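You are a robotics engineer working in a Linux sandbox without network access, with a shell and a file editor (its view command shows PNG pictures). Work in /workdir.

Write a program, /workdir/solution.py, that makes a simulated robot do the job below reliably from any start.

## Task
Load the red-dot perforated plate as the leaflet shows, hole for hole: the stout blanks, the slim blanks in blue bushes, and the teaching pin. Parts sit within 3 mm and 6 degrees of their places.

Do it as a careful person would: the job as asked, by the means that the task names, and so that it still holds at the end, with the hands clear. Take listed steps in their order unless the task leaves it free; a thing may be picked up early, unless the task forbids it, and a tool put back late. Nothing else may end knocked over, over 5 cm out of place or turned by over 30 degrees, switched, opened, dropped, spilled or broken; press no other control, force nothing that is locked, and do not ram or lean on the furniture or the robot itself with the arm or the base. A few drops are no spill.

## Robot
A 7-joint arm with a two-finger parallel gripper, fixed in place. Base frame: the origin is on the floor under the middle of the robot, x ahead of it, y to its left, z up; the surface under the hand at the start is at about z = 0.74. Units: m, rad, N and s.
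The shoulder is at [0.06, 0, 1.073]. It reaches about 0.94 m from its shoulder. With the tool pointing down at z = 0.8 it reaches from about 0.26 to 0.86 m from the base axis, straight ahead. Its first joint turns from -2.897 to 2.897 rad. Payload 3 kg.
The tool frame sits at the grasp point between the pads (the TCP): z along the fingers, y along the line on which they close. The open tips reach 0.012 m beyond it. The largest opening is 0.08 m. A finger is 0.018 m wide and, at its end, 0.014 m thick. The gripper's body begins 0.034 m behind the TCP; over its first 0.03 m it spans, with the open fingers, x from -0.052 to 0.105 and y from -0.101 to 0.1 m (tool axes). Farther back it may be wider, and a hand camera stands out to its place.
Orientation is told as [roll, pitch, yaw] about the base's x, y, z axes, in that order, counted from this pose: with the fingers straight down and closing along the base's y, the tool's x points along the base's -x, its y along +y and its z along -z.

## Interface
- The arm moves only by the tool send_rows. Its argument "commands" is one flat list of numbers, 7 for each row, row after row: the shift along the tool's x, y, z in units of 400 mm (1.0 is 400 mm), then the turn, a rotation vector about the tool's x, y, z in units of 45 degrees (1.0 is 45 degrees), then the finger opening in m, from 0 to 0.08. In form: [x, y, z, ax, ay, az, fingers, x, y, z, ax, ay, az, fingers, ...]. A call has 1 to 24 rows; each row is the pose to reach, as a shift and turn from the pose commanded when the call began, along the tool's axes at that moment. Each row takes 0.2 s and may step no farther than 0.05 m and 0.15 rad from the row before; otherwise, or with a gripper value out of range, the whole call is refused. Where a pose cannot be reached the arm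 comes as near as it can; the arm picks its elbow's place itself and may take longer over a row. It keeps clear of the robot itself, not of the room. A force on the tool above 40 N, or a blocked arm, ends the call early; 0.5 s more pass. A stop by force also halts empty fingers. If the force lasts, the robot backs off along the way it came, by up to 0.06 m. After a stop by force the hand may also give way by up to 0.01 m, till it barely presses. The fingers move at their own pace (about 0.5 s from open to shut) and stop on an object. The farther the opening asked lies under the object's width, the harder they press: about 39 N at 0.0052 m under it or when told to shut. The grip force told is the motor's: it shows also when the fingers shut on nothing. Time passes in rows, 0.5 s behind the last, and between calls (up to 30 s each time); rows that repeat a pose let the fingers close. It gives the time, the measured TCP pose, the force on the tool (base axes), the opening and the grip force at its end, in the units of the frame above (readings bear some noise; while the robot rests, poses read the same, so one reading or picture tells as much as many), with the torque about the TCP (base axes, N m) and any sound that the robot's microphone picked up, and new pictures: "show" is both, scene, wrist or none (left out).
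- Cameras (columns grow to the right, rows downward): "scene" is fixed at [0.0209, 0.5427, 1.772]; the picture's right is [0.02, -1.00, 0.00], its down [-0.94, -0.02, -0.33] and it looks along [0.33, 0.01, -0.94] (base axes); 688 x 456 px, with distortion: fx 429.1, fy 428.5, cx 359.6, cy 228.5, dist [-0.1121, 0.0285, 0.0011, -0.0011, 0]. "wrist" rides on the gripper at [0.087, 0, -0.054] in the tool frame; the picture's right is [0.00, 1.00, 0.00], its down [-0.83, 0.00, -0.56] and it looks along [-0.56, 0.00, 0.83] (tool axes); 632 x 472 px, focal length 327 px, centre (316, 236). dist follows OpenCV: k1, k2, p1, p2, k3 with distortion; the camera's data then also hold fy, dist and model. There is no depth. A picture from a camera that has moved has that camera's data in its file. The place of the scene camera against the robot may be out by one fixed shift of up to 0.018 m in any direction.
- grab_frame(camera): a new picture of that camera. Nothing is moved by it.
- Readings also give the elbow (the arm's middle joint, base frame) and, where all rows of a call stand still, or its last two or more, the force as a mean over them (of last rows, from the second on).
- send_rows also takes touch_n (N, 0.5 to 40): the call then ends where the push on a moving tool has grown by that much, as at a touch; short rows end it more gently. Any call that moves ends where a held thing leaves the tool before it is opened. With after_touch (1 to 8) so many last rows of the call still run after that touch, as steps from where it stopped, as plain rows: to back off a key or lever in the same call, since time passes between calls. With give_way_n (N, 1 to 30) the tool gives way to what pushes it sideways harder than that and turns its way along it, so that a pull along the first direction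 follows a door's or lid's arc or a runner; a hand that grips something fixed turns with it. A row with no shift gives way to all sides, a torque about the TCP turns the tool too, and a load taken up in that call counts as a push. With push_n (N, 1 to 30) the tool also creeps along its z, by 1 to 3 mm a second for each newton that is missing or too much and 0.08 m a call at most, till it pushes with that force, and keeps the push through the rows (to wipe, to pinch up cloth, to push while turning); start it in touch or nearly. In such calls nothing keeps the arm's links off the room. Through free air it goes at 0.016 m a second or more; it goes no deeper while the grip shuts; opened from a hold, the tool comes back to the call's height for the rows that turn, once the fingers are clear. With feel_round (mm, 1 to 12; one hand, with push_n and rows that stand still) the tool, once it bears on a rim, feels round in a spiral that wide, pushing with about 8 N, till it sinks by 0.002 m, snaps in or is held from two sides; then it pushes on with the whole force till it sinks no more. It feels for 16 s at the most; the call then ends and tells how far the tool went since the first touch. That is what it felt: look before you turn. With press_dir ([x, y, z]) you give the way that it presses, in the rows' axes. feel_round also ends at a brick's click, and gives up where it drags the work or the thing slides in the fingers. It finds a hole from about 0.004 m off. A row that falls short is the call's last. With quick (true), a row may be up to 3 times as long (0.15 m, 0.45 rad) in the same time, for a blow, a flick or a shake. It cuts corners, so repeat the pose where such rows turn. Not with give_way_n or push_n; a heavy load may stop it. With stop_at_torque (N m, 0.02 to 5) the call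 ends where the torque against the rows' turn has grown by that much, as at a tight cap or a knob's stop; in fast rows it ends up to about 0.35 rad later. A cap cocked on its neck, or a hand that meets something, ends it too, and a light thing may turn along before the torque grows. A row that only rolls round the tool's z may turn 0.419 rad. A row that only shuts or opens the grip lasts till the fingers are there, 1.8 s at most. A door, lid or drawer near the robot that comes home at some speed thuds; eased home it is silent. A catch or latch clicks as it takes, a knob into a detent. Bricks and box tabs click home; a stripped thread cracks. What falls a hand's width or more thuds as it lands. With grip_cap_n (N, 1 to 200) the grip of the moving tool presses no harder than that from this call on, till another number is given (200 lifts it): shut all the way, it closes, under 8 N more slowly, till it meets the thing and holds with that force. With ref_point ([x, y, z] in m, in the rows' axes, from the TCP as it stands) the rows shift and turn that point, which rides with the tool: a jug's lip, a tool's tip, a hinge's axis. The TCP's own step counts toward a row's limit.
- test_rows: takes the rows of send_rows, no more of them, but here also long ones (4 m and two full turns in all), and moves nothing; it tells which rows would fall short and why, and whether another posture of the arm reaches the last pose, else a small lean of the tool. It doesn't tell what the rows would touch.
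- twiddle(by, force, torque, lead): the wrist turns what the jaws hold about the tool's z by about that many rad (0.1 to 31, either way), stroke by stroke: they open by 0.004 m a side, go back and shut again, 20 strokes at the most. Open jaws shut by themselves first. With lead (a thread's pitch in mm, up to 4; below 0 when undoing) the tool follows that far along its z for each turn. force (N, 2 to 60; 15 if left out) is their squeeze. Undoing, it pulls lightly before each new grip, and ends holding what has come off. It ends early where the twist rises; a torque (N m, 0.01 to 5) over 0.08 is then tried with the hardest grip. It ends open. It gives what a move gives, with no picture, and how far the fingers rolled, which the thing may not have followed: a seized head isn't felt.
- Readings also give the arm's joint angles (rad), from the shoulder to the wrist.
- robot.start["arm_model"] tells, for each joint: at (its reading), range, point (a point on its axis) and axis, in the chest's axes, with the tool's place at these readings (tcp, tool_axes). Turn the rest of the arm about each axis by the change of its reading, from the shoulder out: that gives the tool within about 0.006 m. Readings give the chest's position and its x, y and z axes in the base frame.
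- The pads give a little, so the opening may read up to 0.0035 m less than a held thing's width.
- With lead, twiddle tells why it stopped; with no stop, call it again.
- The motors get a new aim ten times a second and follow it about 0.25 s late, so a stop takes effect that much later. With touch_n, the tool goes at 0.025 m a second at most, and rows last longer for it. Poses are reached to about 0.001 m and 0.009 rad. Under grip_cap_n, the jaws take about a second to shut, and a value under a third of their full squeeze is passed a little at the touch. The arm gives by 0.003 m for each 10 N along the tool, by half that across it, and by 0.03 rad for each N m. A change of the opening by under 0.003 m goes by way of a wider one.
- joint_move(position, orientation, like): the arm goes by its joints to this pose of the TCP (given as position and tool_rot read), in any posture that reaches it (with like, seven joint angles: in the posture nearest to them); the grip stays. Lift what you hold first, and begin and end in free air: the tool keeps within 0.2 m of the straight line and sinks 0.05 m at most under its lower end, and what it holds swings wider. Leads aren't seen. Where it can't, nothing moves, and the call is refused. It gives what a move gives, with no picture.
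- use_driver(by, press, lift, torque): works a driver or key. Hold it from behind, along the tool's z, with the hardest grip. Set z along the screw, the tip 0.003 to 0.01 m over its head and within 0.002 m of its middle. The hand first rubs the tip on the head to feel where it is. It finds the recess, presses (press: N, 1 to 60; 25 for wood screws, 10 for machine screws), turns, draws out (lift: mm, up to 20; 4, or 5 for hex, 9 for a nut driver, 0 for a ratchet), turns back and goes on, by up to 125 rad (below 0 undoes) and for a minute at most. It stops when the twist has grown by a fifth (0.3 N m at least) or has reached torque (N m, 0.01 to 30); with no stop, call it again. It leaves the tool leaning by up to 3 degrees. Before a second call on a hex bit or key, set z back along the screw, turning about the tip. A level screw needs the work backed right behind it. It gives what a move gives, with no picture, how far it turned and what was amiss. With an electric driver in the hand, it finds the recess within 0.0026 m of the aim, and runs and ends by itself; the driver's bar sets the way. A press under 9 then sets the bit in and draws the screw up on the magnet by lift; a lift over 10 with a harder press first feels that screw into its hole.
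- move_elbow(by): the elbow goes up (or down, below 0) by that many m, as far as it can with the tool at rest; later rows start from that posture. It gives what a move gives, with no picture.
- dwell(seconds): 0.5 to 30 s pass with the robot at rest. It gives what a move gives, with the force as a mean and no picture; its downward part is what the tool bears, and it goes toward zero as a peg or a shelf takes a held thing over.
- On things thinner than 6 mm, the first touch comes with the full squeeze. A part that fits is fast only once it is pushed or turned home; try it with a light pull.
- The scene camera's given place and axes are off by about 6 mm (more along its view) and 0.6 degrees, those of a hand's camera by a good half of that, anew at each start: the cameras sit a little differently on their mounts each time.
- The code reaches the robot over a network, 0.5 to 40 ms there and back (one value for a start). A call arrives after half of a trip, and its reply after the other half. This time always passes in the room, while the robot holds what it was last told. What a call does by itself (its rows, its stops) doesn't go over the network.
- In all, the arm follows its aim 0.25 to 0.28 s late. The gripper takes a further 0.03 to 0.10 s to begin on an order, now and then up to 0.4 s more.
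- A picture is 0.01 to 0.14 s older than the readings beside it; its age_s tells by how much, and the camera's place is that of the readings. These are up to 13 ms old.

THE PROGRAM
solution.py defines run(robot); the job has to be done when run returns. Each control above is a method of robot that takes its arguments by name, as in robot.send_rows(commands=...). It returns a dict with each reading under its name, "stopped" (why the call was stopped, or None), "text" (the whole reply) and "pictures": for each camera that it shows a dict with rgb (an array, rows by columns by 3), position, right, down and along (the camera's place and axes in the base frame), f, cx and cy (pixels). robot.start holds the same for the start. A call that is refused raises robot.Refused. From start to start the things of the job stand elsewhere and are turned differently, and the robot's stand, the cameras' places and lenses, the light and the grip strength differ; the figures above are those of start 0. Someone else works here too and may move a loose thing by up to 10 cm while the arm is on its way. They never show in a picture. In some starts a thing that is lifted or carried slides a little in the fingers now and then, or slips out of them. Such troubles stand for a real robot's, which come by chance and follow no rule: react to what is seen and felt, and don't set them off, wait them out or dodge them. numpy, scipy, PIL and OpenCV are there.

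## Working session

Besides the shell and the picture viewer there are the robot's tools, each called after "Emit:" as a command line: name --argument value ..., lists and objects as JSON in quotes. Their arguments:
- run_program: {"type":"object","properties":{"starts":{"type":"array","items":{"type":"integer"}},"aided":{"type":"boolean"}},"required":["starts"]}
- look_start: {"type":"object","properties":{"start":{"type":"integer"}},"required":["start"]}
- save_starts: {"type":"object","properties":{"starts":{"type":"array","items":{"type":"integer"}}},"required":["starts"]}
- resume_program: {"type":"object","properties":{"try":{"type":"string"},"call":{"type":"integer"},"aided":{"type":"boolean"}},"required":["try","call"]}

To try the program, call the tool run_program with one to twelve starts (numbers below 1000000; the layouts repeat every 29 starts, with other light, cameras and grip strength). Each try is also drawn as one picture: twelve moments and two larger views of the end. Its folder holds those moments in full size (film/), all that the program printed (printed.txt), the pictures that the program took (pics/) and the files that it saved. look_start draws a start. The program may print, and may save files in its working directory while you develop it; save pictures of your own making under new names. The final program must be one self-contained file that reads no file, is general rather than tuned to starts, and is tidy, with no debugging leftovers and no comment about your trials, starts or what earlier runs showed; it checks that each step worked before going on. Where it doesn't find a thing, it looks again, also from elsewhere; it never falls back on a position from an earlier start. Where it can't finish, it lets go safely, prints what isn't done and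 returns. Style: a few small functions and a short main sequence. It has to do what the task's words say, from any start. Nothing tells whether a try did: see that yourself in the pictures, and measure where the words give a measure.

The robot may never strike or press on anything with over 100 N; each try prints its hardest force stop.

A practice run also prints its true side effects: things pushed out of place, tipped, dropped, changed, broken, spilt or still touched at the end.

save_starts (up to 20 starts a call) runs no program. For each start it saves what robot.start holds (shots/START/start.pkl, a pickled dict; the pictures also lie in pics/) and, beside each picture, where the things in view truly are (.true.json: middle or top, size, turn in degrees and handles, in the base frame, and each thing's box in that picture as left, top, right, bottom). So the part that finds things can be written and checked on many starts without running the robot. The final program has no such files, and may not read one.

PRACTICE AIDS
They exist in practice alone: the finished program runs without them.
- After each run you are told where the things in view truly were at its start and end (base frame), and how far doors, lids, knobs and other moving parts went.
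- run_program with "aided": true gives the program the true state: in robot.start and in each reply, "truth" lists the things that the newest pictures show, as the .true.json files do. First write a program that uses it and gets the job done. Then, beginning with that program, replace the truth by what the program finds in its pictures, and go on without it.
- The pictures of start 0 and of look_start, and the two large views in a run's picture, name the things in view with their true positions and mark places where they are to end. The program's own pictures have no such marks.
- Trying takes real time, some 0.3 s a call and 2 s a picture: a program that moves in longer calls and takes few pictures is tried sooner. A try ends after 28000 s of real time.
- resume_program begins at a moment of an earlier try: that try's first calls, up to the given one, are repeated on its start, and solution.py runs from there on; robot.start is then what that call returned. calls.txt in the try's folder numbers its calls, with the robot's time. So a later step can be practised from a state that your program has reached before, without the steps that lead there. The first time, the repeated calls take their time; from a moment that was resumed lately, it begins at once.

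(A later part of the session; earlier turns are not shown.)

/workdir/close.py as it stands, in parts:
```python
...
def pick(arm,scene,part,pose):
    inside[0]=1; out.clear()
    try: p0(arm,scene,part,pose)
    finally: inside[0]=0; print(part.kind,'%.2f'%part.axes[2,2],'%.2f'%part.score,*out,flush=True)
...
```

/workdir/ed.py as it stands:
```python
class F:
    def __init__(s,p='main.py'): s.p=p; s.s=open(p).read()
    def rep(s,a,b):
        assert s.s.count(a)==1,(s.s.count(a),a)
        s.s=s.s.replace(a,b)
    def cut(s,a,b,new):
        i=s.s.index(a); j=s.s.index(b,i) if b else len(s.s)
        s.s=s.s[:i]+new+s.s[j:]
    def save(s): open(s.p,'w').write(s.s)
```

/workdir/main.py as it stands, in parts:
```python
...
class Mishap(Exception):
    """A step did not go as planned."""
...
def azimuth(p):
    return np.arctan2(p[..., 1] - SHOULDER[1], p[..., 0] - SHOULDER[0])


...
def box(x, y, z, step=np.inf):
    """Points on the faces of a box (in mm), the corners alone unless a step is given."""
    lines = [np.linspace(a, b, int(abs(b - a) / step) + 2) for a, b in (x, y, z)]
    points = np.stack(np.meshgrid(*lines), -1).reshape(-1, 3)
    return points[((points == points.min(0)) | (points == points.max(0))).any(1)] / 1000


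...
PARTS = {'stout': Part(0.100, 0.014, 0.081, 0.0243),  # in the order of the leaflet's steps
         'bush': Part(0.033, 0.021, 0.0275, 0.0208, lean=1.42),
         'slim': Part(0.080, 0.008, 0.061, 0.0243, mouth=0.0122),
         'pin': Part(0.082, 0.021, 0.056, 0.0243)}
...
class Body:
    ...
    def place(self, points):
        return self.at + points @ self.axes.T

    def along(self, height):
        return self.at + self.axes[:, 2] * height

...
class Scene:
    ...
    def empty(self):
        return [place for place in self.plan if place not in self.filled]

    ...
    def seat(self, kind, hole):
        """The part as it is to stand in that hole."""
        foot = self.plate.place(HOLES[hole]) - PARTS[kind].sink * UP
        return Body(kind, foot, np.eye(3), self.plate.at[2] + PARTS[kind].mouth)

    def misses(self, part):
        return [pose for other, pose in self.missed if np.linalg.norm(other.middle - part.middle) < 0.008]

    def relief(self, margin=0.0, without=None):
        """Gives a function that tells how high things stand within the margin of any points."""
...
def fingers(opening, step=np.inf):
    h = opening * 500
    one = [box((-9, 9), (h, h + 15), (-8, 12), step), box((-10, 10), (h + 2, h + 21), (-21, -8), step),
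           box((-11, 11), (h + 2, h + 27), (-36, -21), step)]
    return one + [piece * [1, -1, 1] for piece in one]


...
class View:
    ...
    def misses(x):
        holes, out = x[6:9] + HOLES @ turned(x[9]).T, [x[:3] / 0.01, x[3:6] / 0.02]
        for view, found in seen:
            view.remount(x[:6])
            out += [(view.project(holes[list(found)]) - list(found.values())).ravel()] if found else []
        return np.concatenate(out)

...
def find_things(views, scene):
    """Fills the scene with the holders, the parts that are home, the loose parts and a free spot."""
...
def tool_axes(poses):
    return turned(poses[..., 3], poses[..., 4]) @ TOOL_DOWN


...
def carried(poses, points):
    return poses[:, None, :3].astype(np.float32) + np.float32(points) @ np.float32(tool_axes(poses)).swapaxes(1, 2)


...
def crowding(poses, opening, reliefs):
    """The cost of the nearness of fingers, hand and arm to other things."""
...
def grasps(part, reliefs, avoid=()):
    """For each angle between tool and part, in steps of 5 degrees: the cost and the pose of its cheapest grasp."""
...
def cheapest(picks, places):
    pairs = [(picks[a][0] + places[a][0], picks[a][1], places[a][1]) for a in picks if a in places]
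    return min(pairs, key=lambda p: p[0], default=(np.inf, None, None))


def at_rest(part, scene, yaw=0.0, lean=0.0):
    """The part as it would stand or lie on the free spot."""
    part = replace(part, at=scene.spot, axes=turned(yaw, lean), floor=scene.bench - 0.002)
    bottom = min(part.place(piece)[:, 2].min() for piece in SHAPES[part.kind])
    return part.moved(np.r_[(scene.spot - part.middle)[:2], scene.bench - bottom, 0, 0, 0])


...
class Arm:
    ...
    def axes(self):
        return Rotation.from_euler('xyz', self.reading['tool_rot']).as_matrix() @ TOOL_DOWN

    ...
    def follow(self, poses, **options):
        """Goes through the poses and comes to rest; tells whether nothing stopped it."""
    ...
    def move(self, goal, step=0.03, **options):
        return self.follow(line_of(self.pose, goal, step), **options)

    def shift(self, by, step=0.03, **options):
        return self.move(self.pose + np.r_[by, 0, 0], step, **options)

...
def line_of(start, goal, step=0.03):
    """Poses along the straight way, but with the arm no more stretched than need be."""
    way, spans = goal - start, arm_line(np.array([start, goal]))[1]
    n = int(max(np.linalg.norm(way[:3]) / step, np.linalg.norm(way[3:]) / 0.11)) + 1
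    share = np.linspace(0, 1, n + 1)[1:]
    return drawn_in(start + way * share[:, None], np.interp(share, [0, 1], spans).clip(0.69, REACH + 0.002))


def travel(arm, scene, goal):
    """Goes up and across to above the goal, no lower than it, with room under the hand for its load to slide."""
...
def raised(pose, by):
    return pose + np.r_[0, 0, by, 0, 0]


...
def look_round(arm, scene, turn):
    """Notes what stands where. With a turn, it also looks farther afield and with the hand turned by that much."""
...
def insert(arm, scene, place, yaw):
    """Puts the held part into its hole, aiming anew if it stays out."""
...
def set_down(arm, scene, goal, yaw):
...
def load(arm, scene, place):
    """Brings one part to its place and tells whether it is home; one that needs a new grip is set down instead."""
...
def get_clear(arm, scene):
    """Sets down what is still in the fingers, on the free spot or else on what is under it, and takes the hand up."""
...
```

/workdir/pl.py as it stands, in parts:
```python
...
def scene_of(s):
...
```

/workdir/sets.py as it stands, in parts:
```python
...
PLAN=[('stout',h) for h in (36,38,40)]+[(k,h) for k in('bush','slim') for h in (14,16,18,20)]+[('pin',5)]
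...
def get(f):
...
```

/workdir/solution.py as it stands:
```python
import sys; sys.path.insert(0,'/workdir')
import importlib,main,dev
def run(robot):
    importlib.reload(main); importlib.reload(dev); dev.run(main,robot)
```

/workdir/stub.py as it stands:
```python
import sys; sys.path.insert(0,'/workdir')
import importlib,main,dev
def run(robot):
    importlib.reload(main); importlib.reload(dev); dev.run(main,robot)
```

View /workdir/tmp/a.png

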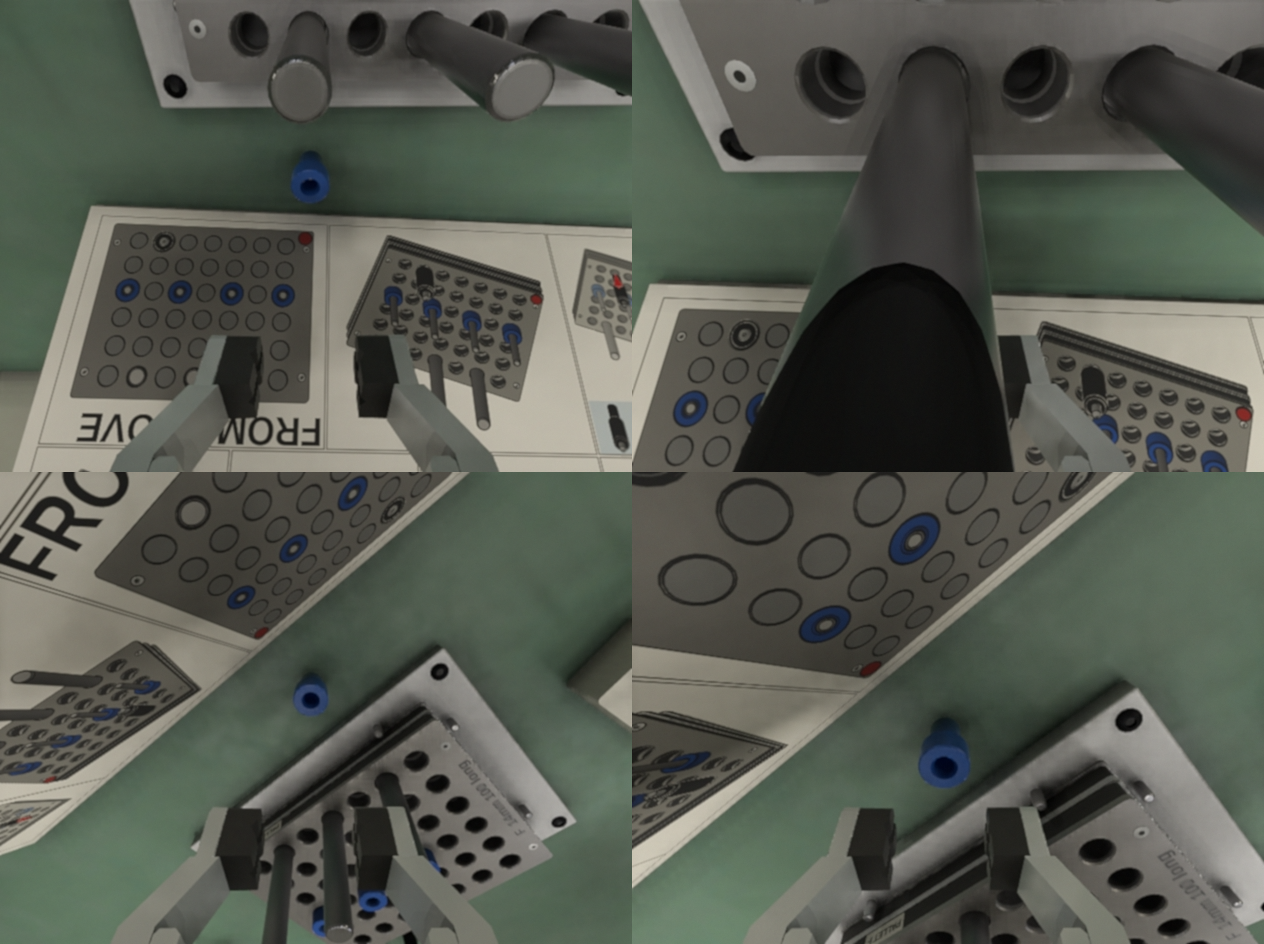

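```bash
cd /workdir; cat pl.py | head -30; python sets.py x runs/018_start15 runs/018_start19 runs/016_start18; ls sets | grep -E "018|016_start18"; cat > tight.py <<'EOF'
import sys,pickle,os,numpy as np,main as m,sets,dev
def scene(f):
    c=f.replace('.pkl','.scn')
    if not os.path.exists(c):
        s,V,T=sets.get(f); m.find_things(V,s); s.first_views=[]
        D=lambda b:(b.kind,b.at,b.axes,b.floor,b.score)
        pickle.dump((D(s.plate),D(s.leaflet),[D(b) for b in s.holders],[D(b) for b in s.loose],s.filled,s.spot),open(c,'wb'))
    p,l,h,lo,fi,sp=pickle.load(open(c,'rb')); B=lambda t:m.Body(*t)
    return m.Scene(plate=B(p),leaflet=B(l),plan=sets.PLAN,filled=fi,holders=[B(t) for t in h],loose=[B(t) for t in lo],spot=sp)
if __name__=='__main__':
  for f in sys.argv[1:]:
    s=scene(f); s.loose=[b for b in s.loose if b.kind!='stout']
    for part in s.loose:
        if part.kind!='bush': continue
        res=[]
        for filled in ([],sets.PLAN[:3]):
            s.filled=filled; R={mg:s.relief(mg,without=part) for mg in (*m.MARGINS,0.05)}
            g=sorted(m.grasps(part,R).values(),key=lambda t:t[0]); res.append(g)
        if res[1][0][0]<5: continue
        print(f,dev.B(part),'now %.1f'%res[0][0][0],res[0][0][1])
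        for cost,pose in res[1][:5]:
            tips=np.concatenate(m.fingers(0.029,3.5)); P=np.r_[tips,m.HAND]; pts=m.carried(pose[None],P)[0]
            gap=pts[:,2]-R[0.001](pts); bad=np.flatnonzero(gap<0.001); w=bad[gap[bad].argmin()] if len(bad) else 0
            print('   %.1f'%cost,pose,'n',len(bad),'worst %.1f'%(1000*gap[w]),'tool',P[w],'world',pts[w])
EOF
python tight.py sets/018_start15_3?.pkl sets/018_start19_3?.pkl sets/016_start18_3?.pkl
```

```text
"""planner test on true layouts"""
import sys,time,numpy as np,main as m,lay,cv2
from dataclasses import replace
np.set_printoptions(precision=3,suppress=True,linewidth=200)
K={'stout':'stout','slim':'slim','reducing':'bush','teaching':'pin','wide':'wide holder','narrow':'narrow holder'}
def scene_of(s):
    T=lay.layout(s)
    P=[t for t in T if 'plate' in t['name']]
    if not P: return None
    P=P[0]; plate=m.Body('plate',np.r_[P['centre'][:2],0.7793],m.turned(np.radians(P['yaw'])))
    L=[t for t in T if 'leaflet' in t['name']]
    if L:
        R=m.turned(np.radians(L[0]['yaw'])); at=np.r_[L[0]['centre'][:2],0.7605]+R@[0.0655,-0.088,0]
    else: R=plate.axes; at=plate.place(np.array([0.13,0.15,-0.0188]))
    sc=m.Scene(plate,m.Body('leaflet',at,R@m.Rotation.from_euler('x',1.05).as_matrix()))
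    for t in T:
        k=K.get(t['name'].split()[0]); c=np.array(t['centre'])
        if not k: continue
        if 'holder' in k: sc.holders.append(m.Body(k,np.r_[c[:2],0.74],m.turned(np.radians(t['yaw'])))); continue
        L=m.PARTS[k].length
        ax=m.turned(np.radians(t['yaw']-90),np.radians(t['tilt'])) if t['tilt']>5 else np.eye(3)
        sc.loose.append(m.Body(k,c-ax[:,2]*L/2,ax,0.768 if k in('stout','slim') else 0.738))
    sc.plan=[(k,h) for k,hs in (('stout',(36,38,40)),('bush',(14,16,18,20)),('slim',(14,16,18,20)),('pin',(5,))) for h in hs]
    steps=np.arange(-0.5,0.5,0.002)
    grid=plate.place(np.stack(np.meshgrid(steps,steps[125:-150],[-m.RIM]),-1)[:,:,0])
    radius=np.linalg.norm((grid-m.SHOULDER)[...,:2],axis=-1)
    free=np.uint8(sc.relief(0.01)(grid)<sc.bench+0.001); free[[0,-1]]=0; free[:,[0,-1]]=0
    room=cv2.distanceTransform(free,cv2.DIST_L2,5)
    merit=0.002*room.clip(0,65)-0.2*abs(radius-0.5)-0.1*np.linalg.norm(grid-plate.at,axis=-1)
    sc.spot=grid.reshape(-1,3)[merit.argmax()]
016_start18_143.cal
016_start18_143.pkl
016_start18_218.pkl
016_start18_274.cal
016_start18_274.pkl
016_start18_30.cal
016_start18_30.pkl
016_start18_345.cal
016_start18_345.pkl
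016_start18_527.pkl
018_start15_207.pkl
018_start15_30.pkl
018_start15_373.pkl
018_start15_428.pkl
018_start19_155.pkl
018_start19_30.pkl
018_start19_327.pkl
018_start19_398.pkl
sets/018_start15_30.pkl bush(0.7859 0.0386 0.7397 ax -0.00 -0.00 1.00 s0.87) now 0.0 [ 0.7859  0.0386  0.7722  0.1031 -0.0001]
   32.8 [0.7852 0.0391 0.7721 2.5031 0.1746] n 8 worst -38.8 tool [-0.0462  0.035  -0.0527] world [0.7205 0.0436 0.816 ]
   33.7 [ 0.7859  0.0386  0.7722  0.0031 -0.0001] n 11 worst -35.6 tool [ 0.0765 -0.0032 -0.047 ] world [0.7094 0.0352 0.8192]
   33.7 [ 0.7855  0.0386  0.7721  0.0031 -0.0874] n 11 worst -41.9 tool [ 0.0697 -0.0032 -0.047 ] world [0.7119 0.0352 0.8129]
   33.9 [0.7872 0.0386 0.772  0.0031 0.2617] n 9 worst -15.8 tool [ 0.0834 -0.0032 -0.047 ] world [0.7188 0.0352 0.839 ]
   34.2 [ 0.785   0.0385  0.7721  0.1031 -0.1746] n 12 worst -48.5 tool [ 0.0697  0.0032 -0.047 ] world [0.7083 0.0337 0.8063]
sets/018_start19_30.pkl bush(0.7801 0.0337 0.7381 ax -0.00 -0.00 1.00 s0.84) now 0.0 [ 0.7801  0.0337  0.7706  0.3967 -0.0001]
   25.2 [0.7796 0.0337 0.7706 3.0967 0.0873] n 1 worst -5.1 tool [-0.053   0.0075 -0.0828] world [0.7193 0.0289 0.8485]
   30.7 [ 0.7814  0.0335  0.7704 -0.1033  0.2617] n 5 worst -17.9 tool [ 0.0765 -0.0095 -0.047 ] world [0.7189 0.0304 0.8357]
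   32.7 [ 0.7817  0.0331  0.7703 -0.3033  0.349 ] n 7 worst -10.6 tool [ 0.0834 -0.0286 -0.047 ] world [0.7137 0.0244 0.843 ]
   34.5 [ 0.7792  0.0337  0.7705 -0.0033 -0.1746] n 13 worst -47.7 tool [ 0.0629 -0.0032 -0.047 ] world [0.7091 0.0307 0.8059]
   35.0 [ 0.7796  0.0337  0.7706 -0.1033 -0.0873] n 15 worst -42.3 tool [ 0.0697 -0.0095 -0.047 ] world [0.7055 0.0318 0.8113]
sets/016_start18_30.pkl bush(0.6628 0.5129 0.7399 ax -0.00 -0.00 1.00 s0.82) now 24.8 [ 0.6628  0.5129  0.7724  0.7549 -0.    ]
   24.8 [ 0.6628  0.5129  0.7724  0.7549 -0.    ] n 1 worst -6.4 tool [ 0.0493 -0.0095 -0.047 ] world [0.6335 0.4721 0.8194]
   26.6 [ 0.6623  0.5121  0.7724  0.9549 -0.1746] n 2 worst -14.5 tool [ 0.0425 -0.0032 -0.047 ] world [0.636  0.4695 0.8113]
   26.7 [ 0.6626  0.5125  0.7724  0.9549 -0.0873] n 2 worst -10.3 tool [ 0.0425 -0.0032 -0.047 ] world [0.6384 0.4728 0.8155]
   29.8 [0.6625 0.5126 0.7724 3.8549 0.0873] n 4 worst -10.6 tool [-0.0462  0.0095 -0.047 ] world [0.6308 0.4726 0.8152]
   31.1 [ 0.6621  0.5118  0.7723  0.9549 -0.2618] n 6 worst -17.4 tool [ 0.0356 -0.0032 -0.047 ] world [0.6377 0.4719 0.8084]
```

```bash
cd /workdir; cat > tmp/q.py <<'EOF'
import sys; sys.path.insert(0,'/workdir')
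import numpy as np,main as m,pl
for s in range(29):
    sc=pl.scene_of(s)
    if not sc: continue
    st=sorted([b for b in sc.loose if b.kind=='stout'],key=lambda b:-np.linalg.norm(b.at-sc.plate.at))
    if not st: continue
    b=st[0]; others=[np.linalg.norm((o.at-b.at)[:2]) for o in sc.loose if o.kind!='stout']
    lf=np.concatenate([sc.leaflet.place(p) for p in m.SHAPES['leaflet']])
    print(s,b.at.round(3),'r %.2f'%np.hypot(b.at[0]-.06,b.at[1]),'others %.2f'%min(others),'plate %.2f'%np.linalg.norm(b.at-sc.plate.at),'leaf %.2f'%np.linalg.norm((lf-b.at)[:,:2],axis=1).min())
EOF
python tmp/q.py
```

```text
2 [0.302 0.608 0.746] r 0.65 others 0.16 plate 0.29 leaf 0.24
3 [0.57  0.306 0.746] r 0.59 others 0.11 plate 0.29 leaf 0.26
5 [0.694 0.232 0.746] r 0.68 others 0.23 plate 0.30 leaf 0.18
6 [0.739 0.46  0.746] r 0.82 others 0.33 plate 0.34 leaf 0.19
7 [0.732 0.365 0.746] r 0.76 others 0.06 plate 0.29 leaf 0.15
8 [0.646 0.26  0.746] r 0.64 others 0.17 plate 0.28 leaf 0.19
12 [0.651 0.297 0.746] r 0.66 others 0.15 plate 0.31 leaf 0.22
13 [0.195 0.653 0.746] r 0.67 others 0.14 plate 0.31 leaf 0.28
17 [0.601 0.37  0.746] r 0.66 others 0.15 plate 0.29 leaf 0.24
18 [0.201 0.687 0.746] r 0.70 others 0.20 plate 0.29 leaf 0.29
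19 [0.584 0.271 0.746] r 0.59 others 0.18 plate 0.30 leaf 0.25
20 [0.663 0.317 0.746] r 0.68 others 0.13 plate 0.28 leaf 0.19
21 [0.274 0.71  0.746] r 0.74 others 0.37 plate 0.32 leaf 0.23
23 [0.686 0.36  0.746] r 0.72 others 0.18 plate 0.28 leaf 0.17
25 [0.703 0.241 0.746] r 0.69 others 0.14 plate 0.31 leaf 0.18
27 [0.23  0.66  0.746] r 0.68 others 0.19 plate 0.33 leaf 0.27
28 [0.523 0.269 0.746] r 0.54 others 0.18 plate 0.31 leaf 0.30
```

```bash
cd /workdir; cat > probe.py <<'EOF'
"""development only: maps the underside of the hand on a standing stout"""
import sys; sys.path.insert(0,'/workdir')
import numpy as np, pickle, main as m, dev
def job(robot):
    arm, scene = m.Arm(robot), m.Scene()
    m.look_round(arm, scene, 0)
    for place in scene.empty[:2]: m.load(arm, scene, place)
    st=[b for b in scene.loose if b.kind=='stout'][0]; top=st.along(0.1)
    h=[b for b in scene.holders if 'narrow' in b.kind][0]
    yaw=np.arctan2(h.axes[1,1],h.axes[0,1]); az=m.azimuth(top); yaw=az+(yaw-az+np.pi/2)%np.pi-np.pi/2
    R={g:scene.relief(g,without=st) for g in (0.005,)}[0.005]
    pts=np.concatenate([m.HAND,*m.fingers(0.0,3)])
    arm.opening=0.0
    grid=[(x,y) for k,y in enumerate((0,0.012,0.024,0.036,0.048,0.06,-0.024,-0.036,-0.048)) for x in np.arange(-0.072,0.135,0.012)[::1-2*(k%2)] if abs(x)>0.023 or abs(y)>0.045]
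    grid+=[(x,y) for y in (0.075,0.09,0.102,0.114) for x in (0.0,0.024,0.036,-0.036)]
    out=[]; last=None
    for x,y in grid:
        pose=np.r_[top,yaw,0.0]; pose[:3]-=m.tool_axes(pose)@[x,y,0]
        p=m.carried(pose[None],pts)[0]; depth=min((p[:,2]-R(p)).min()-0.003,0.1)
        hi=m.raised(pose,-0.026)
        if last is None: m.travel(arm,scene,m.raised(pose,0.05))
        here=arm.pose.copy(); far=last is None or np.hypot(x-last[0],y-last[1])>0.02
        here[2]=top[2]+0.025 if far else hi[2]; there=hi.copy(); there[2]=here[2]
        arm.follow(np.r_[m.line_of(arm.pose,here,0.03),[here],m.line_of(here,there,0.03),[there],m.line_of(there,hi,0.03)])
        free=arm.move(m.raised(pose,-depth),0.005,touch_n=2.5)
        q=(top-arm.tcp)@arm.axes; out.append((x,y,free,*q,*arm.reading['force'])); last=x,y
        pickle.dump(out,open('probe.pkl','wb'))
    arm.shift(0.15*m.UP)
def run(robot):
    import importlib; importlib.reload(m); importlib.reload(dev)
    m.run=job; dev.run(m,robot)
EOF
cp probe.py solution.py
```

```text
(no output)
```

Emit:
run_program --starts '[28]' --aided true

```text
start 28: the program ran to its end; ended at 952 s after 402 calls; force stops 0; side effects: none; picture: runs/022_start28/film.png
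truly, at the start (base frame, m): stout carbide blank middle [0.523, 0.269, 0.796], turned 128.0 degrees; stout carbide blank middle [0.55, 0.234, 0.796], turned 128.0 degrees; stout carbide blank middle [0.577, 0.2, 0.796], turned 128.0 degrees; teaching pin middle [0.695, 0.308, 0.781], turned -38.0 degrees; reducing bush middle [0.773, -0.328, 0.756], turned -84.0 degrees; slim carbide blank middle [0.612, -0.228, 0.786], turned 97.0 degrees; reducing bush middle [0.734, -0.188, 0.756], turned -15.0 degrees; slim carbide blank middle [0.617, -0.272, 0.786], turned 97.0 degrees; reducing bush middle [0.736, -0.266, 0.756], turned 150.0 degrees; slim carbide blank middle [0.623, -0.315, 0.786], turned 97.0 degrees; reducing bush middle [0.745, -0.425, 0.756], turned 77.0 degrees; slim carbide blank middle [0.628, -0.359, 0.786], turned 97.0 degrees; red-dot perforated plate middle [0.655, -0.015, 0.767], turned -90.0 degrees; wide blank holder middle [0.593, -0.297, 0.755], turned -83.0 degrees
truly, at the end (base frame, m): stout carbide blank middle [0.523, 0.269, 0.796], turned 133.0 degrees; stout carbide blank middle [0.715, -0.015, 0.805], turned 91.0 degrees; stout carbide blank middle [0.715, 0.03, 0.805], turned 82.0 degrees; teaching pin middle [0.695, 0.308, 0.781], turned -38.0 degrees; reducing bush middle [0.773, -0.328, 0.756], turned -84.0 degrees; slim carbide blank middle [0.612, -0.228, 0.786], turned 97.0 degrees; reducing bush middle [0.734, -0.188, 0.756], turned -15.0 degrees; slim carbide blank middle [0.617, -0.272, 0.786], turned 97.0 degrees; reducing bush middle [0.736, -0.266, 0.756], turned 150.0 degrees; slim carbide blank middle [0.623, -0.315, 0.786], turned 97.0 degrees; reducing bush middle [0.745, -0.425, 0.756], turned 77.0 degrees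; slim carbide blank middle [0.628, -0.359, 0.786], turned 97.0 degrees; narrow blank holder middle [0.536, 0.252, 0.755], turned -52.0 degrees; red-dot perforated plate middle [0.656, -0.015, 0.767], turned -90.0 degrees; leaflet middle [0.926, 0.027, 0.873], turned -93.0 degrees
```

```bash
cd /workdir; cp stub.py solution.py; python - <<'EOF'
import pickle,numpy as np
o=pickle.load(open('runs/022_start28/probe.pkl','rb'))
D={(round(r[0]*1000),round(r[1]*1000)):r for r in o}
xs=sorted({k[0] for k in D}); ys=sorted({k[1] for k in D})
print('     '+''.join('%6d'%x for x in xs))
for y in ys: print('%5d'%y+''.join('%6s'%(('>' if D[x,y][2] else '')+'%.0f'%(-1000*D[x,y][5]) if (x,y) in D else '') for x in xs))
EOF
```

```text
        -72   -60   -48   -36   -24   -12     0    12    24    36    48    60    72    84    96   108   120   132
  -48   >90   >91   >59   >61   >59    34    34    35   >61   >61   >60   >90   >92   >91   >91   >92   >92   >90
  -36   >90   >90   >60   >60   >61                     >59   >60   >61   >91   >92   >91   >91   >91   >79   >68
  -24   >91   >91   >62   >62   >60                     >59   >60   >61   >90   >91   >91   >92   >90   >67   >54
    0   >91   >91    45    45    45                     >62   >59   >60    74    62    53    49    68   >68   >55
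   12   >92   >90    45    45    46                     >60   >61   >61   >91    62    54    50    68   >68   >55
   24   >92   >90   >61   >61   >62                     >59   >62   >61   >91   >90   >90   >91   >92   >66   >54
   36   >89   >90   >61   >60   >62                     >60   >60   >62   >91   >93   >91   >81   >68   >68   >56
   48   >91   >91   >60   >61   >60    34    34    34   >62   >60   >60   >90   >91   >91   >81   >68   >68   >55
   60   >92   >92   >60   >62   >60    34    34    35   >62   >60   >61   >92   >89   >91   >80   >69   >68   >55
   75                     >62                35         >62   >60                                                
   90                     >61                34         >61   >61                                                
  102                     >62               >60         >62   >62                                                
  114                     >61               >60         >60   >60                                                
```

```bash
cd /workdir; python - <<'EOF'
from ed import F
f=F()
f.cut("HAND = np.concatenate(","REACH =",'''HAND = np.concatenate([box((-18, 18), (-102, 102), (-62, -34), 6), box((-33, 33), (-104, 104), (-105, -62), 8),
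                       box((-53, -18), (-18, 18), (-62, -45), 6), box((72, 105), (-18, 18), (-62, -48), 6),
                       box((-53, 112), (-20, 20), (-105, -62), 7)])
''')
f.save()
EOF
python tight.py sets/018_start15_3?.pkl sets/018_start19_3?.pkl sets/016_start18_3?.pkl; sed -n 30,60p pl.py; cat > tmp/q2.py <<'EOF'
"""map of the pick cost of a standing bush round the plate, with the stouts seated or not"""
import sys; sys.path.insert(0,'/workdir')
import numpy as np,main as m,tight,sets
s=tight.scene(sys.argv[1]); s.loose=[b for b in s.loose if b.kind=='slim']
for filled in (sets.PLAN[:3],[]):
    s.filled=filled; R={mg:s.relief(mg) for mg in (*m.MARGINS,0.05)}; R0=s.relief(0.012)
    for v in (0.11,0.125,0.14,0.155):
        row=''
        for u in np.arange(-0.14,0.141,0.02):
            p=s.plate.place(np.array([u,v,-m.RIM]))
            if R0(p)>s.bench+0.001: row+='     #'; continue
            g=m.grasps(m.Body('bush',p,np.eye(3),p[2]-0.002),R)
            row+='%6.1f'%min((c for c,_ in g.values()),default=99)
        print(v,row)
    print()
EOF
python tmp/q2.py sets/018_start15_30.pkl
```

```text
    sc.spot=grid.reshape(-1,3)[merit.argmax()]
    return sc
if __name__=='__main__':
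    ch=m.cheapest; 
    for s in map(int,sys.argv[1:]):
        sc=scene_of(s)
        if sc is None: print(s,'no plate'); continue
        print('start',s,len(sc.loose),len(sc.holders),'spot',sc.spot)
        for place in sc.empty:
            t=time.time(); seat=sc.seat(*place)
            try: part,way,pick,pl,goal=m.plan(sc,seat)
            except m.Mishap as e: print('  ',e); sc.filled.append(place); continue
            t=time.time()-t; c=min(w[0] for w in m.ways(sc,part,seat))
            if c>1.5: print('  %s r%.2f ax%.1f down %.3f pick y%4.0f p%3.0f place y%4.0f p%3.0f c%.1f %s %.1fs'%(seat.kind,np.linalg.norm((part.at-m.SHOULDER)[:2]),part.axes[2,2],way.reach_down,np.degrees(pick[3]-m.azimuth(pick)),np.degrees(pick[4]),np.degrees(pl[3]-m.azimuth(pl)),np.degrees(pl[4]),c,'' if goal is seat else 'REST %s'%goal.axes[:,2],t))
            sc.loose.remove(part); sc.filled.append(place)
0.11    0.0   0.0   0.0   0.2   1.6  28.9  28.9  28.9  29.3  27.5   1.7   0.3   0.0   0.0   0.0
0.125    0.0   0.0   0.0   0.0   0.6  29.1  30.0  29.0  29.3  27.2   1.4   0.0   0.0   0.0   0.0
0.14    0.1   0.1   0.0   0.0   0.4   4.0  29.2  29.8  32.4  24.9   0.6   0.4   0.1   0.2   0.2
0.155    0.2   0.2   0.2   0.2   0.6   1.9  30.3  33.6     #     #     #     #     #     #     #

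0.11    0.0   0.0   0.0   0.0   0.0   0.0   0.0   0.0   0.0   0.0   0.0   0.0   0.0   0.0   0.0
0.125    0.0   0.0   0.0   0.0   0.0   0.0   0.0   0.0   0.0   0.0   0.0   0.0   0.0   0.0   0.0
0.14    0.1   0.1   0.0   0.0   0.0   0.0   0.1   0.1   0.1   0.1   0.1   0.1   0.1   0.2   0.2
0.155    0.2   0.2   0.2   0.2   0.2   0.2   0.2   0.6     #     #     #     #     #     #     #
```

```bash
cd /workdir; python - <<'EOF'
from ed import F
f=F()
f.rep('''MARGINS = {0.012: 0.3, 0.006: 0.7, 0.003: 2, 0.001: 20}  # and the cost of coming that near to anything
''','''TOUCH = 20  # the least cost of a pose in which the hand may touch something
MARGINS = {0.012: 0.3, 0.006: 0.7, 0.003: 2, 0.001: TOUCH}  # and the cost of coming that near to anything
''')
f.rep('''for a in picks if a in places]
''','''for a in picks if a in places and places[a][0] < TOUCH]
''')
f.rep('''def ways(scene, part, seat):
    """Ever better ways to bring the part toward the seat: cost, the part as it is taken, both poses, and the goal."""
    reliefs = {margin: scene.relief(margin, without=part) for margin in (*MARGINS, 0.05)}
    usual, best = PARTS[part.kind], np.inf
''','''def surroundings(scene, part):
    return {margin: scene.relief(margin, without=part) for margin in (*MARGINS, 0.05)}


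def ways(scene, part, seat, direct):
    """Ways to bring the part toward the seat: cost, the part as it is taken, both poses, and the goal."""
    reliefs, usual, best = surroundings(scene, part), PARTS[part.kind], np.inf
''')
f.rep("            if down == 0:\n","            if direct and down == 0:\n")
f.cut("def plan(scene, seat):","# ---------------------------------------------------------------- the arm",'''def best_way(scene, part, seat, direct=True):
    cost, *way = min(ways(scene, part, seat, direct), key=lambda w: w[0], default=[np.inf])
    return cost + 5 * len(scene.misses(part)) + 50 * max(0.55 - part.score, 0), part, *way


def plan(scene, seat):
    """The part to take next and its way. One that the steps before its own would shut in is moved aside first."""
    distance = {part: np.linalg.norm((part.middle - scene.plate.at)[:2]) for part in scene.loose}
    best = 3 * TOUCH, None
    for part in sorted(scene.loose, key=distance.get):
        turn = [kind for kind, _ in scene.plan].index(part.kind)
        if part.kind == seat.kind and best[0] > 3:
            cost, *way = best_way(scene, part, seat)
            best = min(best, (cost - 10 * (distance[part] < 0.11), *way), key=lambda b: b[0])
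        elif turn > len(scene.filled) and distance[part] < 0.22:
            later = surroundings(replace(scene, filled=scene.plan[:turn]), part)
            if all(cost > TOUCH for cost, _ in grasps(part, later).values()):
                cost, *way = best_way(scene, part, scene.seat(*scene.plan[turn]), direct=False)
                if cost < TOUCH:
                    return way
    if best[1] is None:
        raise Mishap(f'no {seat.kind} is in sight and within reach')
    return best[1:]


''')
f.rep('''    for height in (0.11, 0.04):
        arm.move(raised(pose, height), 0.02)
''','''    for height, care in ((0.11, {}), (0.04, {'touch_n': 8})):
        if not arm.move(raised(pose, height), 0.02, **care):
            raise Mishap(f'the hand met something above the {part.kind}')
''')
f.rep('''tells whether it is home; one that needs a new grip is set down instead."""''','''tells whether it is home; the plan may call for setting one down instead."""''')
f.save()
EOF
cat > stage.py <<'EOF'
"""development only: stages a trouble with the program's own moves, then lets the real main sequence go on"""
import sys; sys.path.insert(0,'/workdir')
import numpy as np, main as m, dev, json
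from scipy.spatial.transform import Rotation as R
class Cut(Exception): pass
def put(arm,scene,kind,u,v,lean=0.0,yaw=0.0):
    """sets a part down at (u,v) of the plate"""
    spot=scene.spot; scene.spot=scene.plate.place(np.array([u,v,-m.RIM]))
    pyaw=np.arctan2(scene.plate.axes[1,0],scene.plate.axes[0,0]); opts=[]
    for part in [p for p in scene.loose if p.kind==kind]:
        Rl=m.surroundings(scene,part); goal=m.at_rest(part,scene,pyaw+yaw,lean)
        opts.append((*m.cheapest(m.grasps(part,Rl),m.grasps(goal,Rl)),part,goal))
    cost,pk,pl,part,goal=min(opts,key=lambda o:o[0]); dev.say('put',kind,cost)
    m.pick(arm,scene,part,pk); scene.loose.remove(part); m.set_down(arm,scene,goal,pl[3]); scene.spot=spot
def job(robot):
    arm, scene = m.Arm(robot), m.Scene()
    m.look_round(arm, scene, 0)
    for a in CFG['put']: put(arm,scene,*a)
    m.get_clear(arm,scene)
    m.Arm=lambda r:arm; m.Scene=lambda:scene
    REAL[0](robot)
REAL=[None]; CFG=json.load(open('/workdir/stage.json'))
def run(robot):
    import importlib; importlib.reload(m); importlib.reload(dev)
    REAL[0]=m.run; m.run=job; dev.run(m,robot)
EOF
echo '{"put":[["bush",0.0,0.125],["pin",0.045,0.118]]}' > stage.json; cp stage.py solution.py
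sed -i 's/m.ways(sc,part,seat))/m.ways(sc,part,seat,True))/' pl.py; python pl.py 2 3 15 19 18 11 5
```

```text
start 2 12 1 spot [0.599 0.183 0.74 ]
  bush r0.77 ax1.0 down 0.000 pick y  26 p  0 place y  37 p  0 c2.0  4.2s
  bush r0.67 ax0.0 down 0.000 pick y  83 p 10 place y 132 p -6 c6.6 REST [ 0.832 -0.481 -0.276] 3.4s
start 3 12 1 spot [0.489 0.217 0.74 ]
   no bush is in sight and within reach
15 no plate
start 19 12 1 spot [ 0.491 -0.261  0.74 ]
  bush r0.75 ax1.0 down 0.000 pick y   3 p -5 place y  37 p -5 c4.7  2.7s
  bush r0.72 ax1.0 down 0.000 pick y   3 p -5 place y  54 p -5 c29.2  1.5s
start 18 12 1 spot [0.385 0.431 0.74 ]
  pin r0.88 ax1.0 down 0.000 pick y   3 p-30 place y  37 p-30 c2.4  0.3s
11 no plate
start 5 12 1 spot [0.535 0.191 0.74 ]
  bush r0.81 ax1.0 down 0.000 pick y  54 p-10 place y  54 p-10 c2.9  2.9s
   no bush is in sight and within reach
```

```bash
cd /workdir; ls sets/*_3[0-2].pkl | tr '\n' ' '; cat > pl2.py <<'EOF'
"""planner test on scenes as seen"""
import sys,time,numpy as np,main as m,tight,dev
def simulate(sc,tag):
    out=[]; t=time.time(); n=0
    while sc.empty and n<20:
        n+=1; place=sc.empty[0]; seat=sc.seat(*place)
        try: part,way,pick,pl,goal=m.plan(sc,seat)
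        except m.Mishap as e: out.append(str(e)); sc.filled.append(place); continue
        R=m.surroundings(sc,part); c=m.crowding(pick[None],m.PARTS[part.kind].width+m.GAP,R)[0]
        if c>3.5 or goal is not seat: out.append('%s for %s r%.2f ax%.1f crowd %.1f y%.0f p%.0f %s'%(part.kind,seat.kind,np.linalg.norm((part.at-m.SHOULDER)[:2]),part.axes[2,2],c,np.degrees(pick[3]-m.azimuth(pick)),np.degrees(pick[4]),'' if goal is seat else 'REST'))
        sc.loose.remove(part)
        if goal is seat: sc.filled.append(place)
        else:
            lean=0 if goal.axes[2,2]>0.9 else m.PARTS[part.kind].lean
            sc.loose.append(m.replace(m.at_rest(part,sc,np.arctan2(goal.axes[1,2],goal.axes[0,2]),lean),score=0.9)); sc.spot=sc.spot+[0,0.06,0]
    print(tag,'%.0fs'%(time.time()-t),'; '.join(out),flush=True)
if __name__=='__main__':
    for f in sys.argv[1:]: simulate(tight.scene(f),f)
EOF
python sets.py x runs/018_start12 runs/018_start16 runs/018_start17 runs/018_start20
ls sets/*_3[0-2].pkl | xargs -n 8 -P 2 timeout 550 python pl2.py
```

```text
sets/012_start4_30.pkl sets/013_start1_32.pkl sets/013_start3_30.pkl sets/013_start7_30.pkl sets/013_start8_30.pkl sets/015_start11_31.pkl sets/015_start21_31.pkl sets/015_start2_31.pkl sets/015_start5_31.pkl sets/016_start18_30.pkl sets/016_start24_30.pkl sets/016_start2_30.pkl sets/016_start5_30.pkl sets/017_start0_30.pkl sets/017_start10_30.pkl sets/017_start14_30.pkl sets/017_start6_30.pkl sets/017_start9_30.pkl sets/018_start15_30.pkl sets/018_start19_30.pkl sets/012_start4_30.pkl 22s 
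sets/015_start5_31.pkl 25s 
sets/016_start18_30.pkl 19s 
sets/013_start1_32.pkl 19s 
sets/016_start24_30.pkl 37s bush for bush r0.72 ax-1.0 crowd 0.4 y-89 p45 REST
sets/013_start3_30.pkl 26s bush for bush r0.84 ax1.0 crowd 40.9 y55 p-40 
sets/016_start2_30.pkl 27s bush for stout r0.67 ax-0.0 crowd 0.6 y83 p8 REST
sets/013_start7_30.pkl 12s 
sets/016_start5_30.pkl 18s 
sets/013_start8_30.pkl 17s 
sets/015_start11_31.pkl 9s 
sets/017_start0_30.pkl 15s 
sets/017_start10_30.pkl 15s 
sets/015_start21_31.pkl 27s bush for bush r0.61 ax-1.0 crowd 0.4 y129 p45 REST
sets/017_start14_30.pkl 21s 
sets/015_start2_31.pkl 30s bush for stout r0.67 ax-0.0 crowd 0.6 y83 p8 REST
sets/017_start6_30.pkl 16s 
sets/017_start9_30.pkl 18s bush for stout r0.71 ax1.0 crowd 0.0 y9 p0 REST
Still running in the background as job /tmp/bash_jobs.1000/81b03dc1126f (pid 6076).
```

```bash
cd /workdir; sleep 100; cat /tmp/bash_jobs.1000/81b03dc1126f/stdout | tail -7; python tight.py sets/013_start3_30.pkl sets/017_start9_30.pkl; grep "\] plan bush" runs/013_start3/trace.txt runs/014_start3/trace.txt runs/017_start9/trace.txt | cut -c1-220; grep -E "stop@|MISHAP" runs/01[34]_start3/trace.txt | cut -c1-200
```

```text
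sets/017_start14_30.pkl 21s 
sets/015_start2_31.pkl 30s bush for stout r0.67 ax-0.0 crowd 0.6 y83 p8 REST
sets/017_start6_30.pkl 16s 
sets/017_start9_30.pkl 18s bush for stout r0.71 ax1.0 crowd 0.0 y9 p0 REST
sets/018_start12_30.pkl 21s 
sets/018_start15_30.pkl 28s bush for bush r0.73 ax1.0 crowd 4.6 y20 p-0 
sets/018_start16_30.pkl 24s 
sets/013_start3_30.pkl bush(0.8736 -0.2245 0.7398 ax -0.00 0.00 1.00 s0.89) now 43.0 [ 0.8711 -0.2265  0.7711  0.6808 -0.6981]
   43.0 [ 0.8711 -0.2265  0.7711  0.6808 -0.6981] n 42 worst -128.4 tool [-0.009   0.0295  0.012 ] world [ 0.8639 -0.1944  0.7677]
   43.5 [ 0.8714 -0.2263  0.7714  0.6808 -0.6109] n 47 worst -129.4 tool [-0.009   0.0295  0.012 ] world [ 0.8639 -0.1944  0.7667]
   44.6 [ 0.8717 -0.2261  0.7716  0.6808 -0.5236] n 56 worst -130.3 tool [-0.009   0.0295  0.012 ] world [ 0.8638 -0.1945  0.7657]
   47.3 [ 0.8711 -0.227   0.7708  0.7808 -0.7854] n 78 worst -16.0 tool [-0.018   0.0612 -0.034 ] world [ 0.82   -0.1915  0.8076]
   50.8 [ 0.8719 -0.2257  0.7718  0.5808 -0.4363] n 146 worst -136.5 tool [-0.009   0.0295  0.012 ] world [ 0.8667 -0.1938  0.7647]
sets/017_start9_30.pkl bush(0.7629 0.0989 0.7396 ax 0.00 -0.00 1.00 s0.81) now 0.0 [0.7629 0.0989 0.7721 0.2899 0.0001]
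   28.9 [0.7633 0.099  0.772  0.1899 0.0873] n 4 worst -16.4 tool [ 0.0501 -0.0067 -0.062 ] world [0.7209 0.0841 0.8382]
   29.2 [0.7629 0.0989 0.7721 0.1899 0.0001] n 4 worst -20.5 tool [ 0.0501 -0.0067 -0.062 ] world [0.7149 0.0829 0.8341]
   29.5 [0.7637 0.0993 0.772  0.3899 0.1746] n 4 worst -11.7 tool [ 0.057   0.0067 -0.062 ] world [0.7192 0.0882 0.8429]
   32.3 [ 0.7625  0.0989  0.772   0.0899 -0.0872] n 8 worst -25.2 tool [ 0.0501 -0.0133 -0.062 ] world [0.7086 0.0807 0.8294]
   34.1 [ 0.7645  0.0983  0.7718 -0.4101  0.3491] n 9 worst -11.2 tool [ 0.0775  0.0026 -0.048 ] world [0.7138 0.1231 0.8434]
runs/013_start3/trace.txt:[94 2.5s] plan bush(0.5073 -0.0235 0.7400 ax 0.00 0.00 1.00 s0.84) pick [ 0.5073 -0.0235  0.7725  0.4975  0.    ] place [ 0.643   0.104   0.7936 -0.1734  0.    ] seat
runs/013_start3/trace.txt:[136 2.6s] plan bush(0.5611 -0.1806 0.7400 ax 0.00 0.00 1.00 s0.85) pick [ 0.5611 -0.1806  0.7725  0.2042  0.    ] place [ 0.643   0.058   0.7936 -0.4508  0.    ] seat
runs/013_start3/trace.txt:[162 2.7s] plan bush(0.4885 -0.2440 0.7402 ax 0.00 -0.00 1.00 s0.78) pick [ 0.4885 -0.244   0.7727  0.1324  0.    ] place [0.6429 0.012  0.7936 0.4706 0.    ] seat
runs/013_start3/trace.txt:[190 5.9s] plan bush(0.8732 -0.2246 0.7400 ax 0.00 0.00 1.00 s0.52) pick [ 0.8707 -0.2266  0.7714  0.6806 -0.6981] place [ 0.6406 -0.0363  0.7965  0.7918 -0.6981] seat
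runs/017_start9/trace.txt:[88 2.6s] plan bush(0.7276 -0.0763 0.7397 ax -0.00 0.00 1.00 s0.85) [31.7, 0.5] pick [ 0.7276 -0.0763  0.7722 -0.0638 -0.    ] place [ 0.6432  0.1542  0.7934 -0.1915  0.    ] seat
runs/017_start9/trace.txt:[107 2.6s] plan bush(0.7460 -0.1194 0.7394 ax -0.00 0.00 1.00 s0.85) [32.8, 1.0] pick [ 0.746  -0.1194  0.7719 -0.3224 -0.0001] place [0.6432 0.1079 0.7934 0.5329 0.    ] seat
runs/017_start9/trace.txt:[128 2.4s] plan bush(0.4740 -0.2250 0.7396 ax -0.00 0.00 1.00 s0.82) [32.8, 0.1] pick [ 0.4736 -0.225   0.7721  0.1523 -0.0873] place [ 0.643   0.0615  0.7942  1.1557 -0.0873] seat
runs/017_start9/trace.txt:[155 1.2s] plan bush(0.7629 0.0990 0.7395 ax 0.00 -0.00 1.00 s0.78) [31.3] pick [0.7642 0.0993 0.7719 0.2899 0.2618] place [0.6443 0.0171 0.7953 0.7778 0.2618] seat
   stop@114 stopped in row 5: the force on the tool changed by as much as was asked; the commanded pos [-0.3, -0.8, 0.3]
   stop@120 stopped in row 5: the force on the tool changed by as much as was asked; the commanded pos [-1.0, -0.3, 2.9]
   stop@128 stopped in row 5: the force on the tool changed by as much as was asked; the commanded pos [0.2, 0.5, 1.0]
[366] MISHAP no pin is in sight and within reach
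[399] MISHAP no pin is in sight and within reach
[433] MISHAP no pin is in sight and within reach
[466] MISHAP no pin is in sight and within reach
[499] MISHAP no pin is in sight and within reach
[533] MISHAP no pin is in sight and within reach
[566] MISHAP no pin is in sight and within reachgrep: runs/014_start3/trace.txt: No such file or directory
```

Emit:
run_program --starts '[28]' --aided true

```text
start 28: the program ran to its end; ended at 834 s after 443 calls; force stops 0; side effects: none; picture: runs/023_start28/film.png
truly, at the start (base frame, m): stout carbide blank middle [0.523, 0.269, 0.796], turned 128.0 degrees; stout carbide blank middle [0.55, 0.234, 0.796], turned 128.0 degrees; stout carbide blank middle [0.577, 0.2, 0.796], turned 128.0 degrees; teaching pin middle [0.695, 0.308, 0.781], turned -38.0 degrees; reducing bush middle [0.773, -0.328, 0.756], turned -84.0 degrees; slim carbide blank middle [0.612, -0.228, 0.786], turned 97.0 degrees; reducing bush middle [0.734, -0.188, 0.756], turned -15.0 degrees; slim carbide blank middle [0.617, -0.272, 0.786], turned 97.0 degrees; reducing bush middle [0.736, -0.266, 0.756], turned 150.0 degrees; slim carbide blank middle [0.623, -0.315, 0.786], turned 97.0 degrees; reducing bush middle [0.745, -0.425, 0.756], turned 77.0 degrees; slim carbide blank middle [0.628, -0.359, 0.786], turned 97.0 degrees; red-dot perforated plate middle [0.655, -0.015, 0.767], turned -90.0 degrees; wide blank holder middle [0.593, -0.297, 0.755], turned -83.0 degrees
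truly, at the end (base frame, m): stout carbide blank middle [0.713, -0.059, 0.805], turned 104.0 degrees; stout carbide blank middle [0.714, -0.013, 0.805], turned 90.0 degrees; stout carbide blank middle [0.714, 0.033, 0.805], turned 81.0 degrees; teaching pin middle [0.596, -0.059, 0.796], turned -57.0 degrees; reducing bush middle [0.644, 0.009, 0.775], turned -165.0 degrees; slim carbide blank middle [0.643, 0.055, 0.795], turned 73.0 degrees; reducing bush middle [0.643, -0.037, 0.775], turned -129.0 degrees; slim carbide blank middle [0.644, 0.009, 0.795], turned 135.0 degrees; reducing bush middle [0.644, 0.055, 0.775], turned 119.0 degrees; slim carbide blank middle [0.643, -0.037, 0.795], turned 151.0 degrees; reducing bush middle [0.643, -0.083, 0.775], turned 132.0 degrees; slim carbide blank middle [0.643, -0.084, 0.795], turned 121.0 degrees; narrow blank holder middle [0.536, 0.252, 0.755], turned -52.0 degrees; box of nitrile gloves middle [0.955, 0.425, 0.773], turned -86.0 degrees
The plate is loaded.
```

```bash
cd /workdir; tail -4 /tmp/bash_jobs.1000/81b03dc1126f/stdout; grep -E "\] plan |put|stop@|MISHAP|find_things" runs/023_start28/trace.txt | cut -c1-230; python watch.py runs/023_start28 | cut -c1-200; python verify.py runs/023_start28 runs/023_start28; cp stub.py solution.py; cp main.py tmp/main_v5.py
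```

```text
sets/018_start16_30.pkl 24s 
sets/018_start17_30.pkl 15s 
sets/018_start19_30.pkl 20s 
sets/018_start20_30.pkl 15s 
[34 39.5s] find_things seats 12 empty 12 spot [ 0.415  -0.3511  0.7402]
put bush 0.0032761039312810564
   stop@49 stopped in row 7: the force on the tool changed by as much as was asked; the commanded pos [-0.5, -0.3, 1.1]
put pin 0.0002524052751754852
   stop@69 stopped in row 5: the force on the tool changed by as much as was asked; the commanded pos [0.8, -0.3, 0.2]
[101 36.7s] find_things seats 12 empty 12 spot [ 0.415  -0.3512  0.7401]
[101 3.0s] plan bush(0.7812 -0.0159 0.7403 ax -0.00 0.00 1.00 s0.85) [3.3] pick [ 0.7802 -0.015   0.7727  2.428   0.2619] place [ 0.4163 -0.3515  0.7724 -0.2299  0.2618] bush(0.4150 -0.3512 0.7401 ax 0.00 0.00 1.00 s0.85)
   stop@121 stopped in row 5: the force on the tool changed by as much as was asked; the commanded pos [0.1, 0.5, 0.0]
[153 36.7s] find_things seats 12 empty 12 spot [0.3569 0.4026 0.7398]
[153 2.4s] plan stout(0.5773 0.1996 0.7451 ax 0.00 0.00 1.00 s0.74) [0.0] pick [0.5773 0.1996 0.8311 1.4183 0.    ] place [0.7136 0.0308 0.8408 0.5971 0.    ] seat
[172 2.8s] plan stout(0.5501 0.2337 0.7457 ax 0.00 -0.00 1.00 s0.76) [0.0] pick [ 0.5501  0.2337  0.8317  1.3949 -0.0001] place [ 0.7136 -0.015   0.8408  0.7271  0.    ] seat
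[198 3.0s] plan stout(0.5227 0.2684 0.7456 ax 0.00 -0.00 1.00 s0.76) [0.0] pick [ 0.5227  0.2684  0.8316  1.0757 -0.    ] place [ 0.7134 -0.061   0.8408  0.657   0.    ] seat
[221 2.5s] plan bush(0.7361 -0.2659 0.7400 ax -0.00 0.00 1.00 s0.84) [0.0] pick [ 0.7361 -0.2659  0.7725  0.7753 -0.0001] place [0.6437 0.054  0.7936 0.2423 0.    ] seat
[240 2.3s] plan bush(0.7735 -0.3282 0.7401 ax -0.00 0.00 1.00 s0.84) [0.8] pick [ 0.7727 -0.3284  0.7726  0.2189 -0.1746] place [ 0.6434  0.0084  0.795  -0.7365 -0.1745] seat
[258 2.7s] plan bush(0.4160 -0.3524 0.7399 ax 0.00 0.00 1.00 s0.83) [0.6] pick [ 0.4156 -0.3524  0.7724 -0.1303 -0.0872] place [ 0.6434 -0.0386  0.7944  0.5843 -0.0873] seat
[280 1.9s] plan bush(0.7452 -0.4253 0.7400 ax -0.00 0.00 1.00 s0.84) [0.6] pick [ 0.744  -0.4251  0.7723 -0.2055 -0.2618] place [ 0.6428 -0.0849  0.7955  0.8071 -0.2618] seat
[299 2.0s] plan slim(0.6125 -0.2284 0.7460 ax -0.00 -0.00 1.00 s0.72) [0.0] pick [ 0.6124 -0.2284  0.812   0.758  -0.0001] place [0.6437 0.0543 0.8208 0.3428 0.    ] seat
[321 2.1s] plan slim(0.6178 -0.2720 0.7458 ax -0.00 -0.00 1.00 s0.66) [0.0] pick [ 0.6178 -0.272   0.8118 -0.5037 -0.    ] place [0.6439 0.0079 0.8208 0.1636 0.    ] seat
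[342 2.1s] plan slim(0.6233 -0.3157 0.7459 ax 0.00 -0.00 1.00 s0.66) [0.0] pick [ 0.6233 -0.3157  0.8119 -0.4609  0.    ] place [ 0.6438 -0.0382  0.8208  0.4847  0.    ] seat
[366 1.7s] plan slim(0.6286 -0.3592 0.7457 ax -0.00 0.00 1.00 s0.63) [0.0] pick [ 0.6286 -0.3592  0.8117  0.0866  0.    ] place [ 0.6436 -0.0841  0.8208  0.5069  0.    ] seat
   stop@382 stopped in row 16: the force on the tool changed by as much as was asked; the commanded po [0.6, -0.5, -0.8]
[385 1.4s] plan pin(0.7738 -0.0610 0.7401 ax 0.00 0.00 1.00 s0.88) [0.6] pick [ 0.7738 -0.061   0.8011  0.2647  0.0003] place [ 0.5964 -0.0612  0.8158  0.4364  0.    ] seat
   stop@409 stopped in row 4: the force on the tool changed by as much as was asked; the commanded pos [0.4, -1.0, -1.3]
   stop@410 stopped in row 4: it sank and bears again, or is held from two sides; the commanded pose i [1.2, -0.4, -0.6]
[443 11.9s] find_things seats 12 empty 0 spot [ 0.4141 -0.3514  0.7398]
runs/023_start28
   36 t85 new place marker pen [0.955, -0.515, 0.749] -20.0 0 tcp [0.736, -0.189, 0.885]
   52 t115 new place box of nitrile gloves [0.955, 0.425, 0.773] -86.0 0 tcp [0.697, 0.308, 0.91]
   254 t509 in hand reduci [ 1.5  0.  16.2] -> [ 2.3 -0.3 17.4] tilt 0 2 pitch 10 z 0.816 0.0194 43.8
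runs/023_start28 OK max off 1.4 max tilt 0
runs/023_start28 OK max off 1.4 max tilt 0
```

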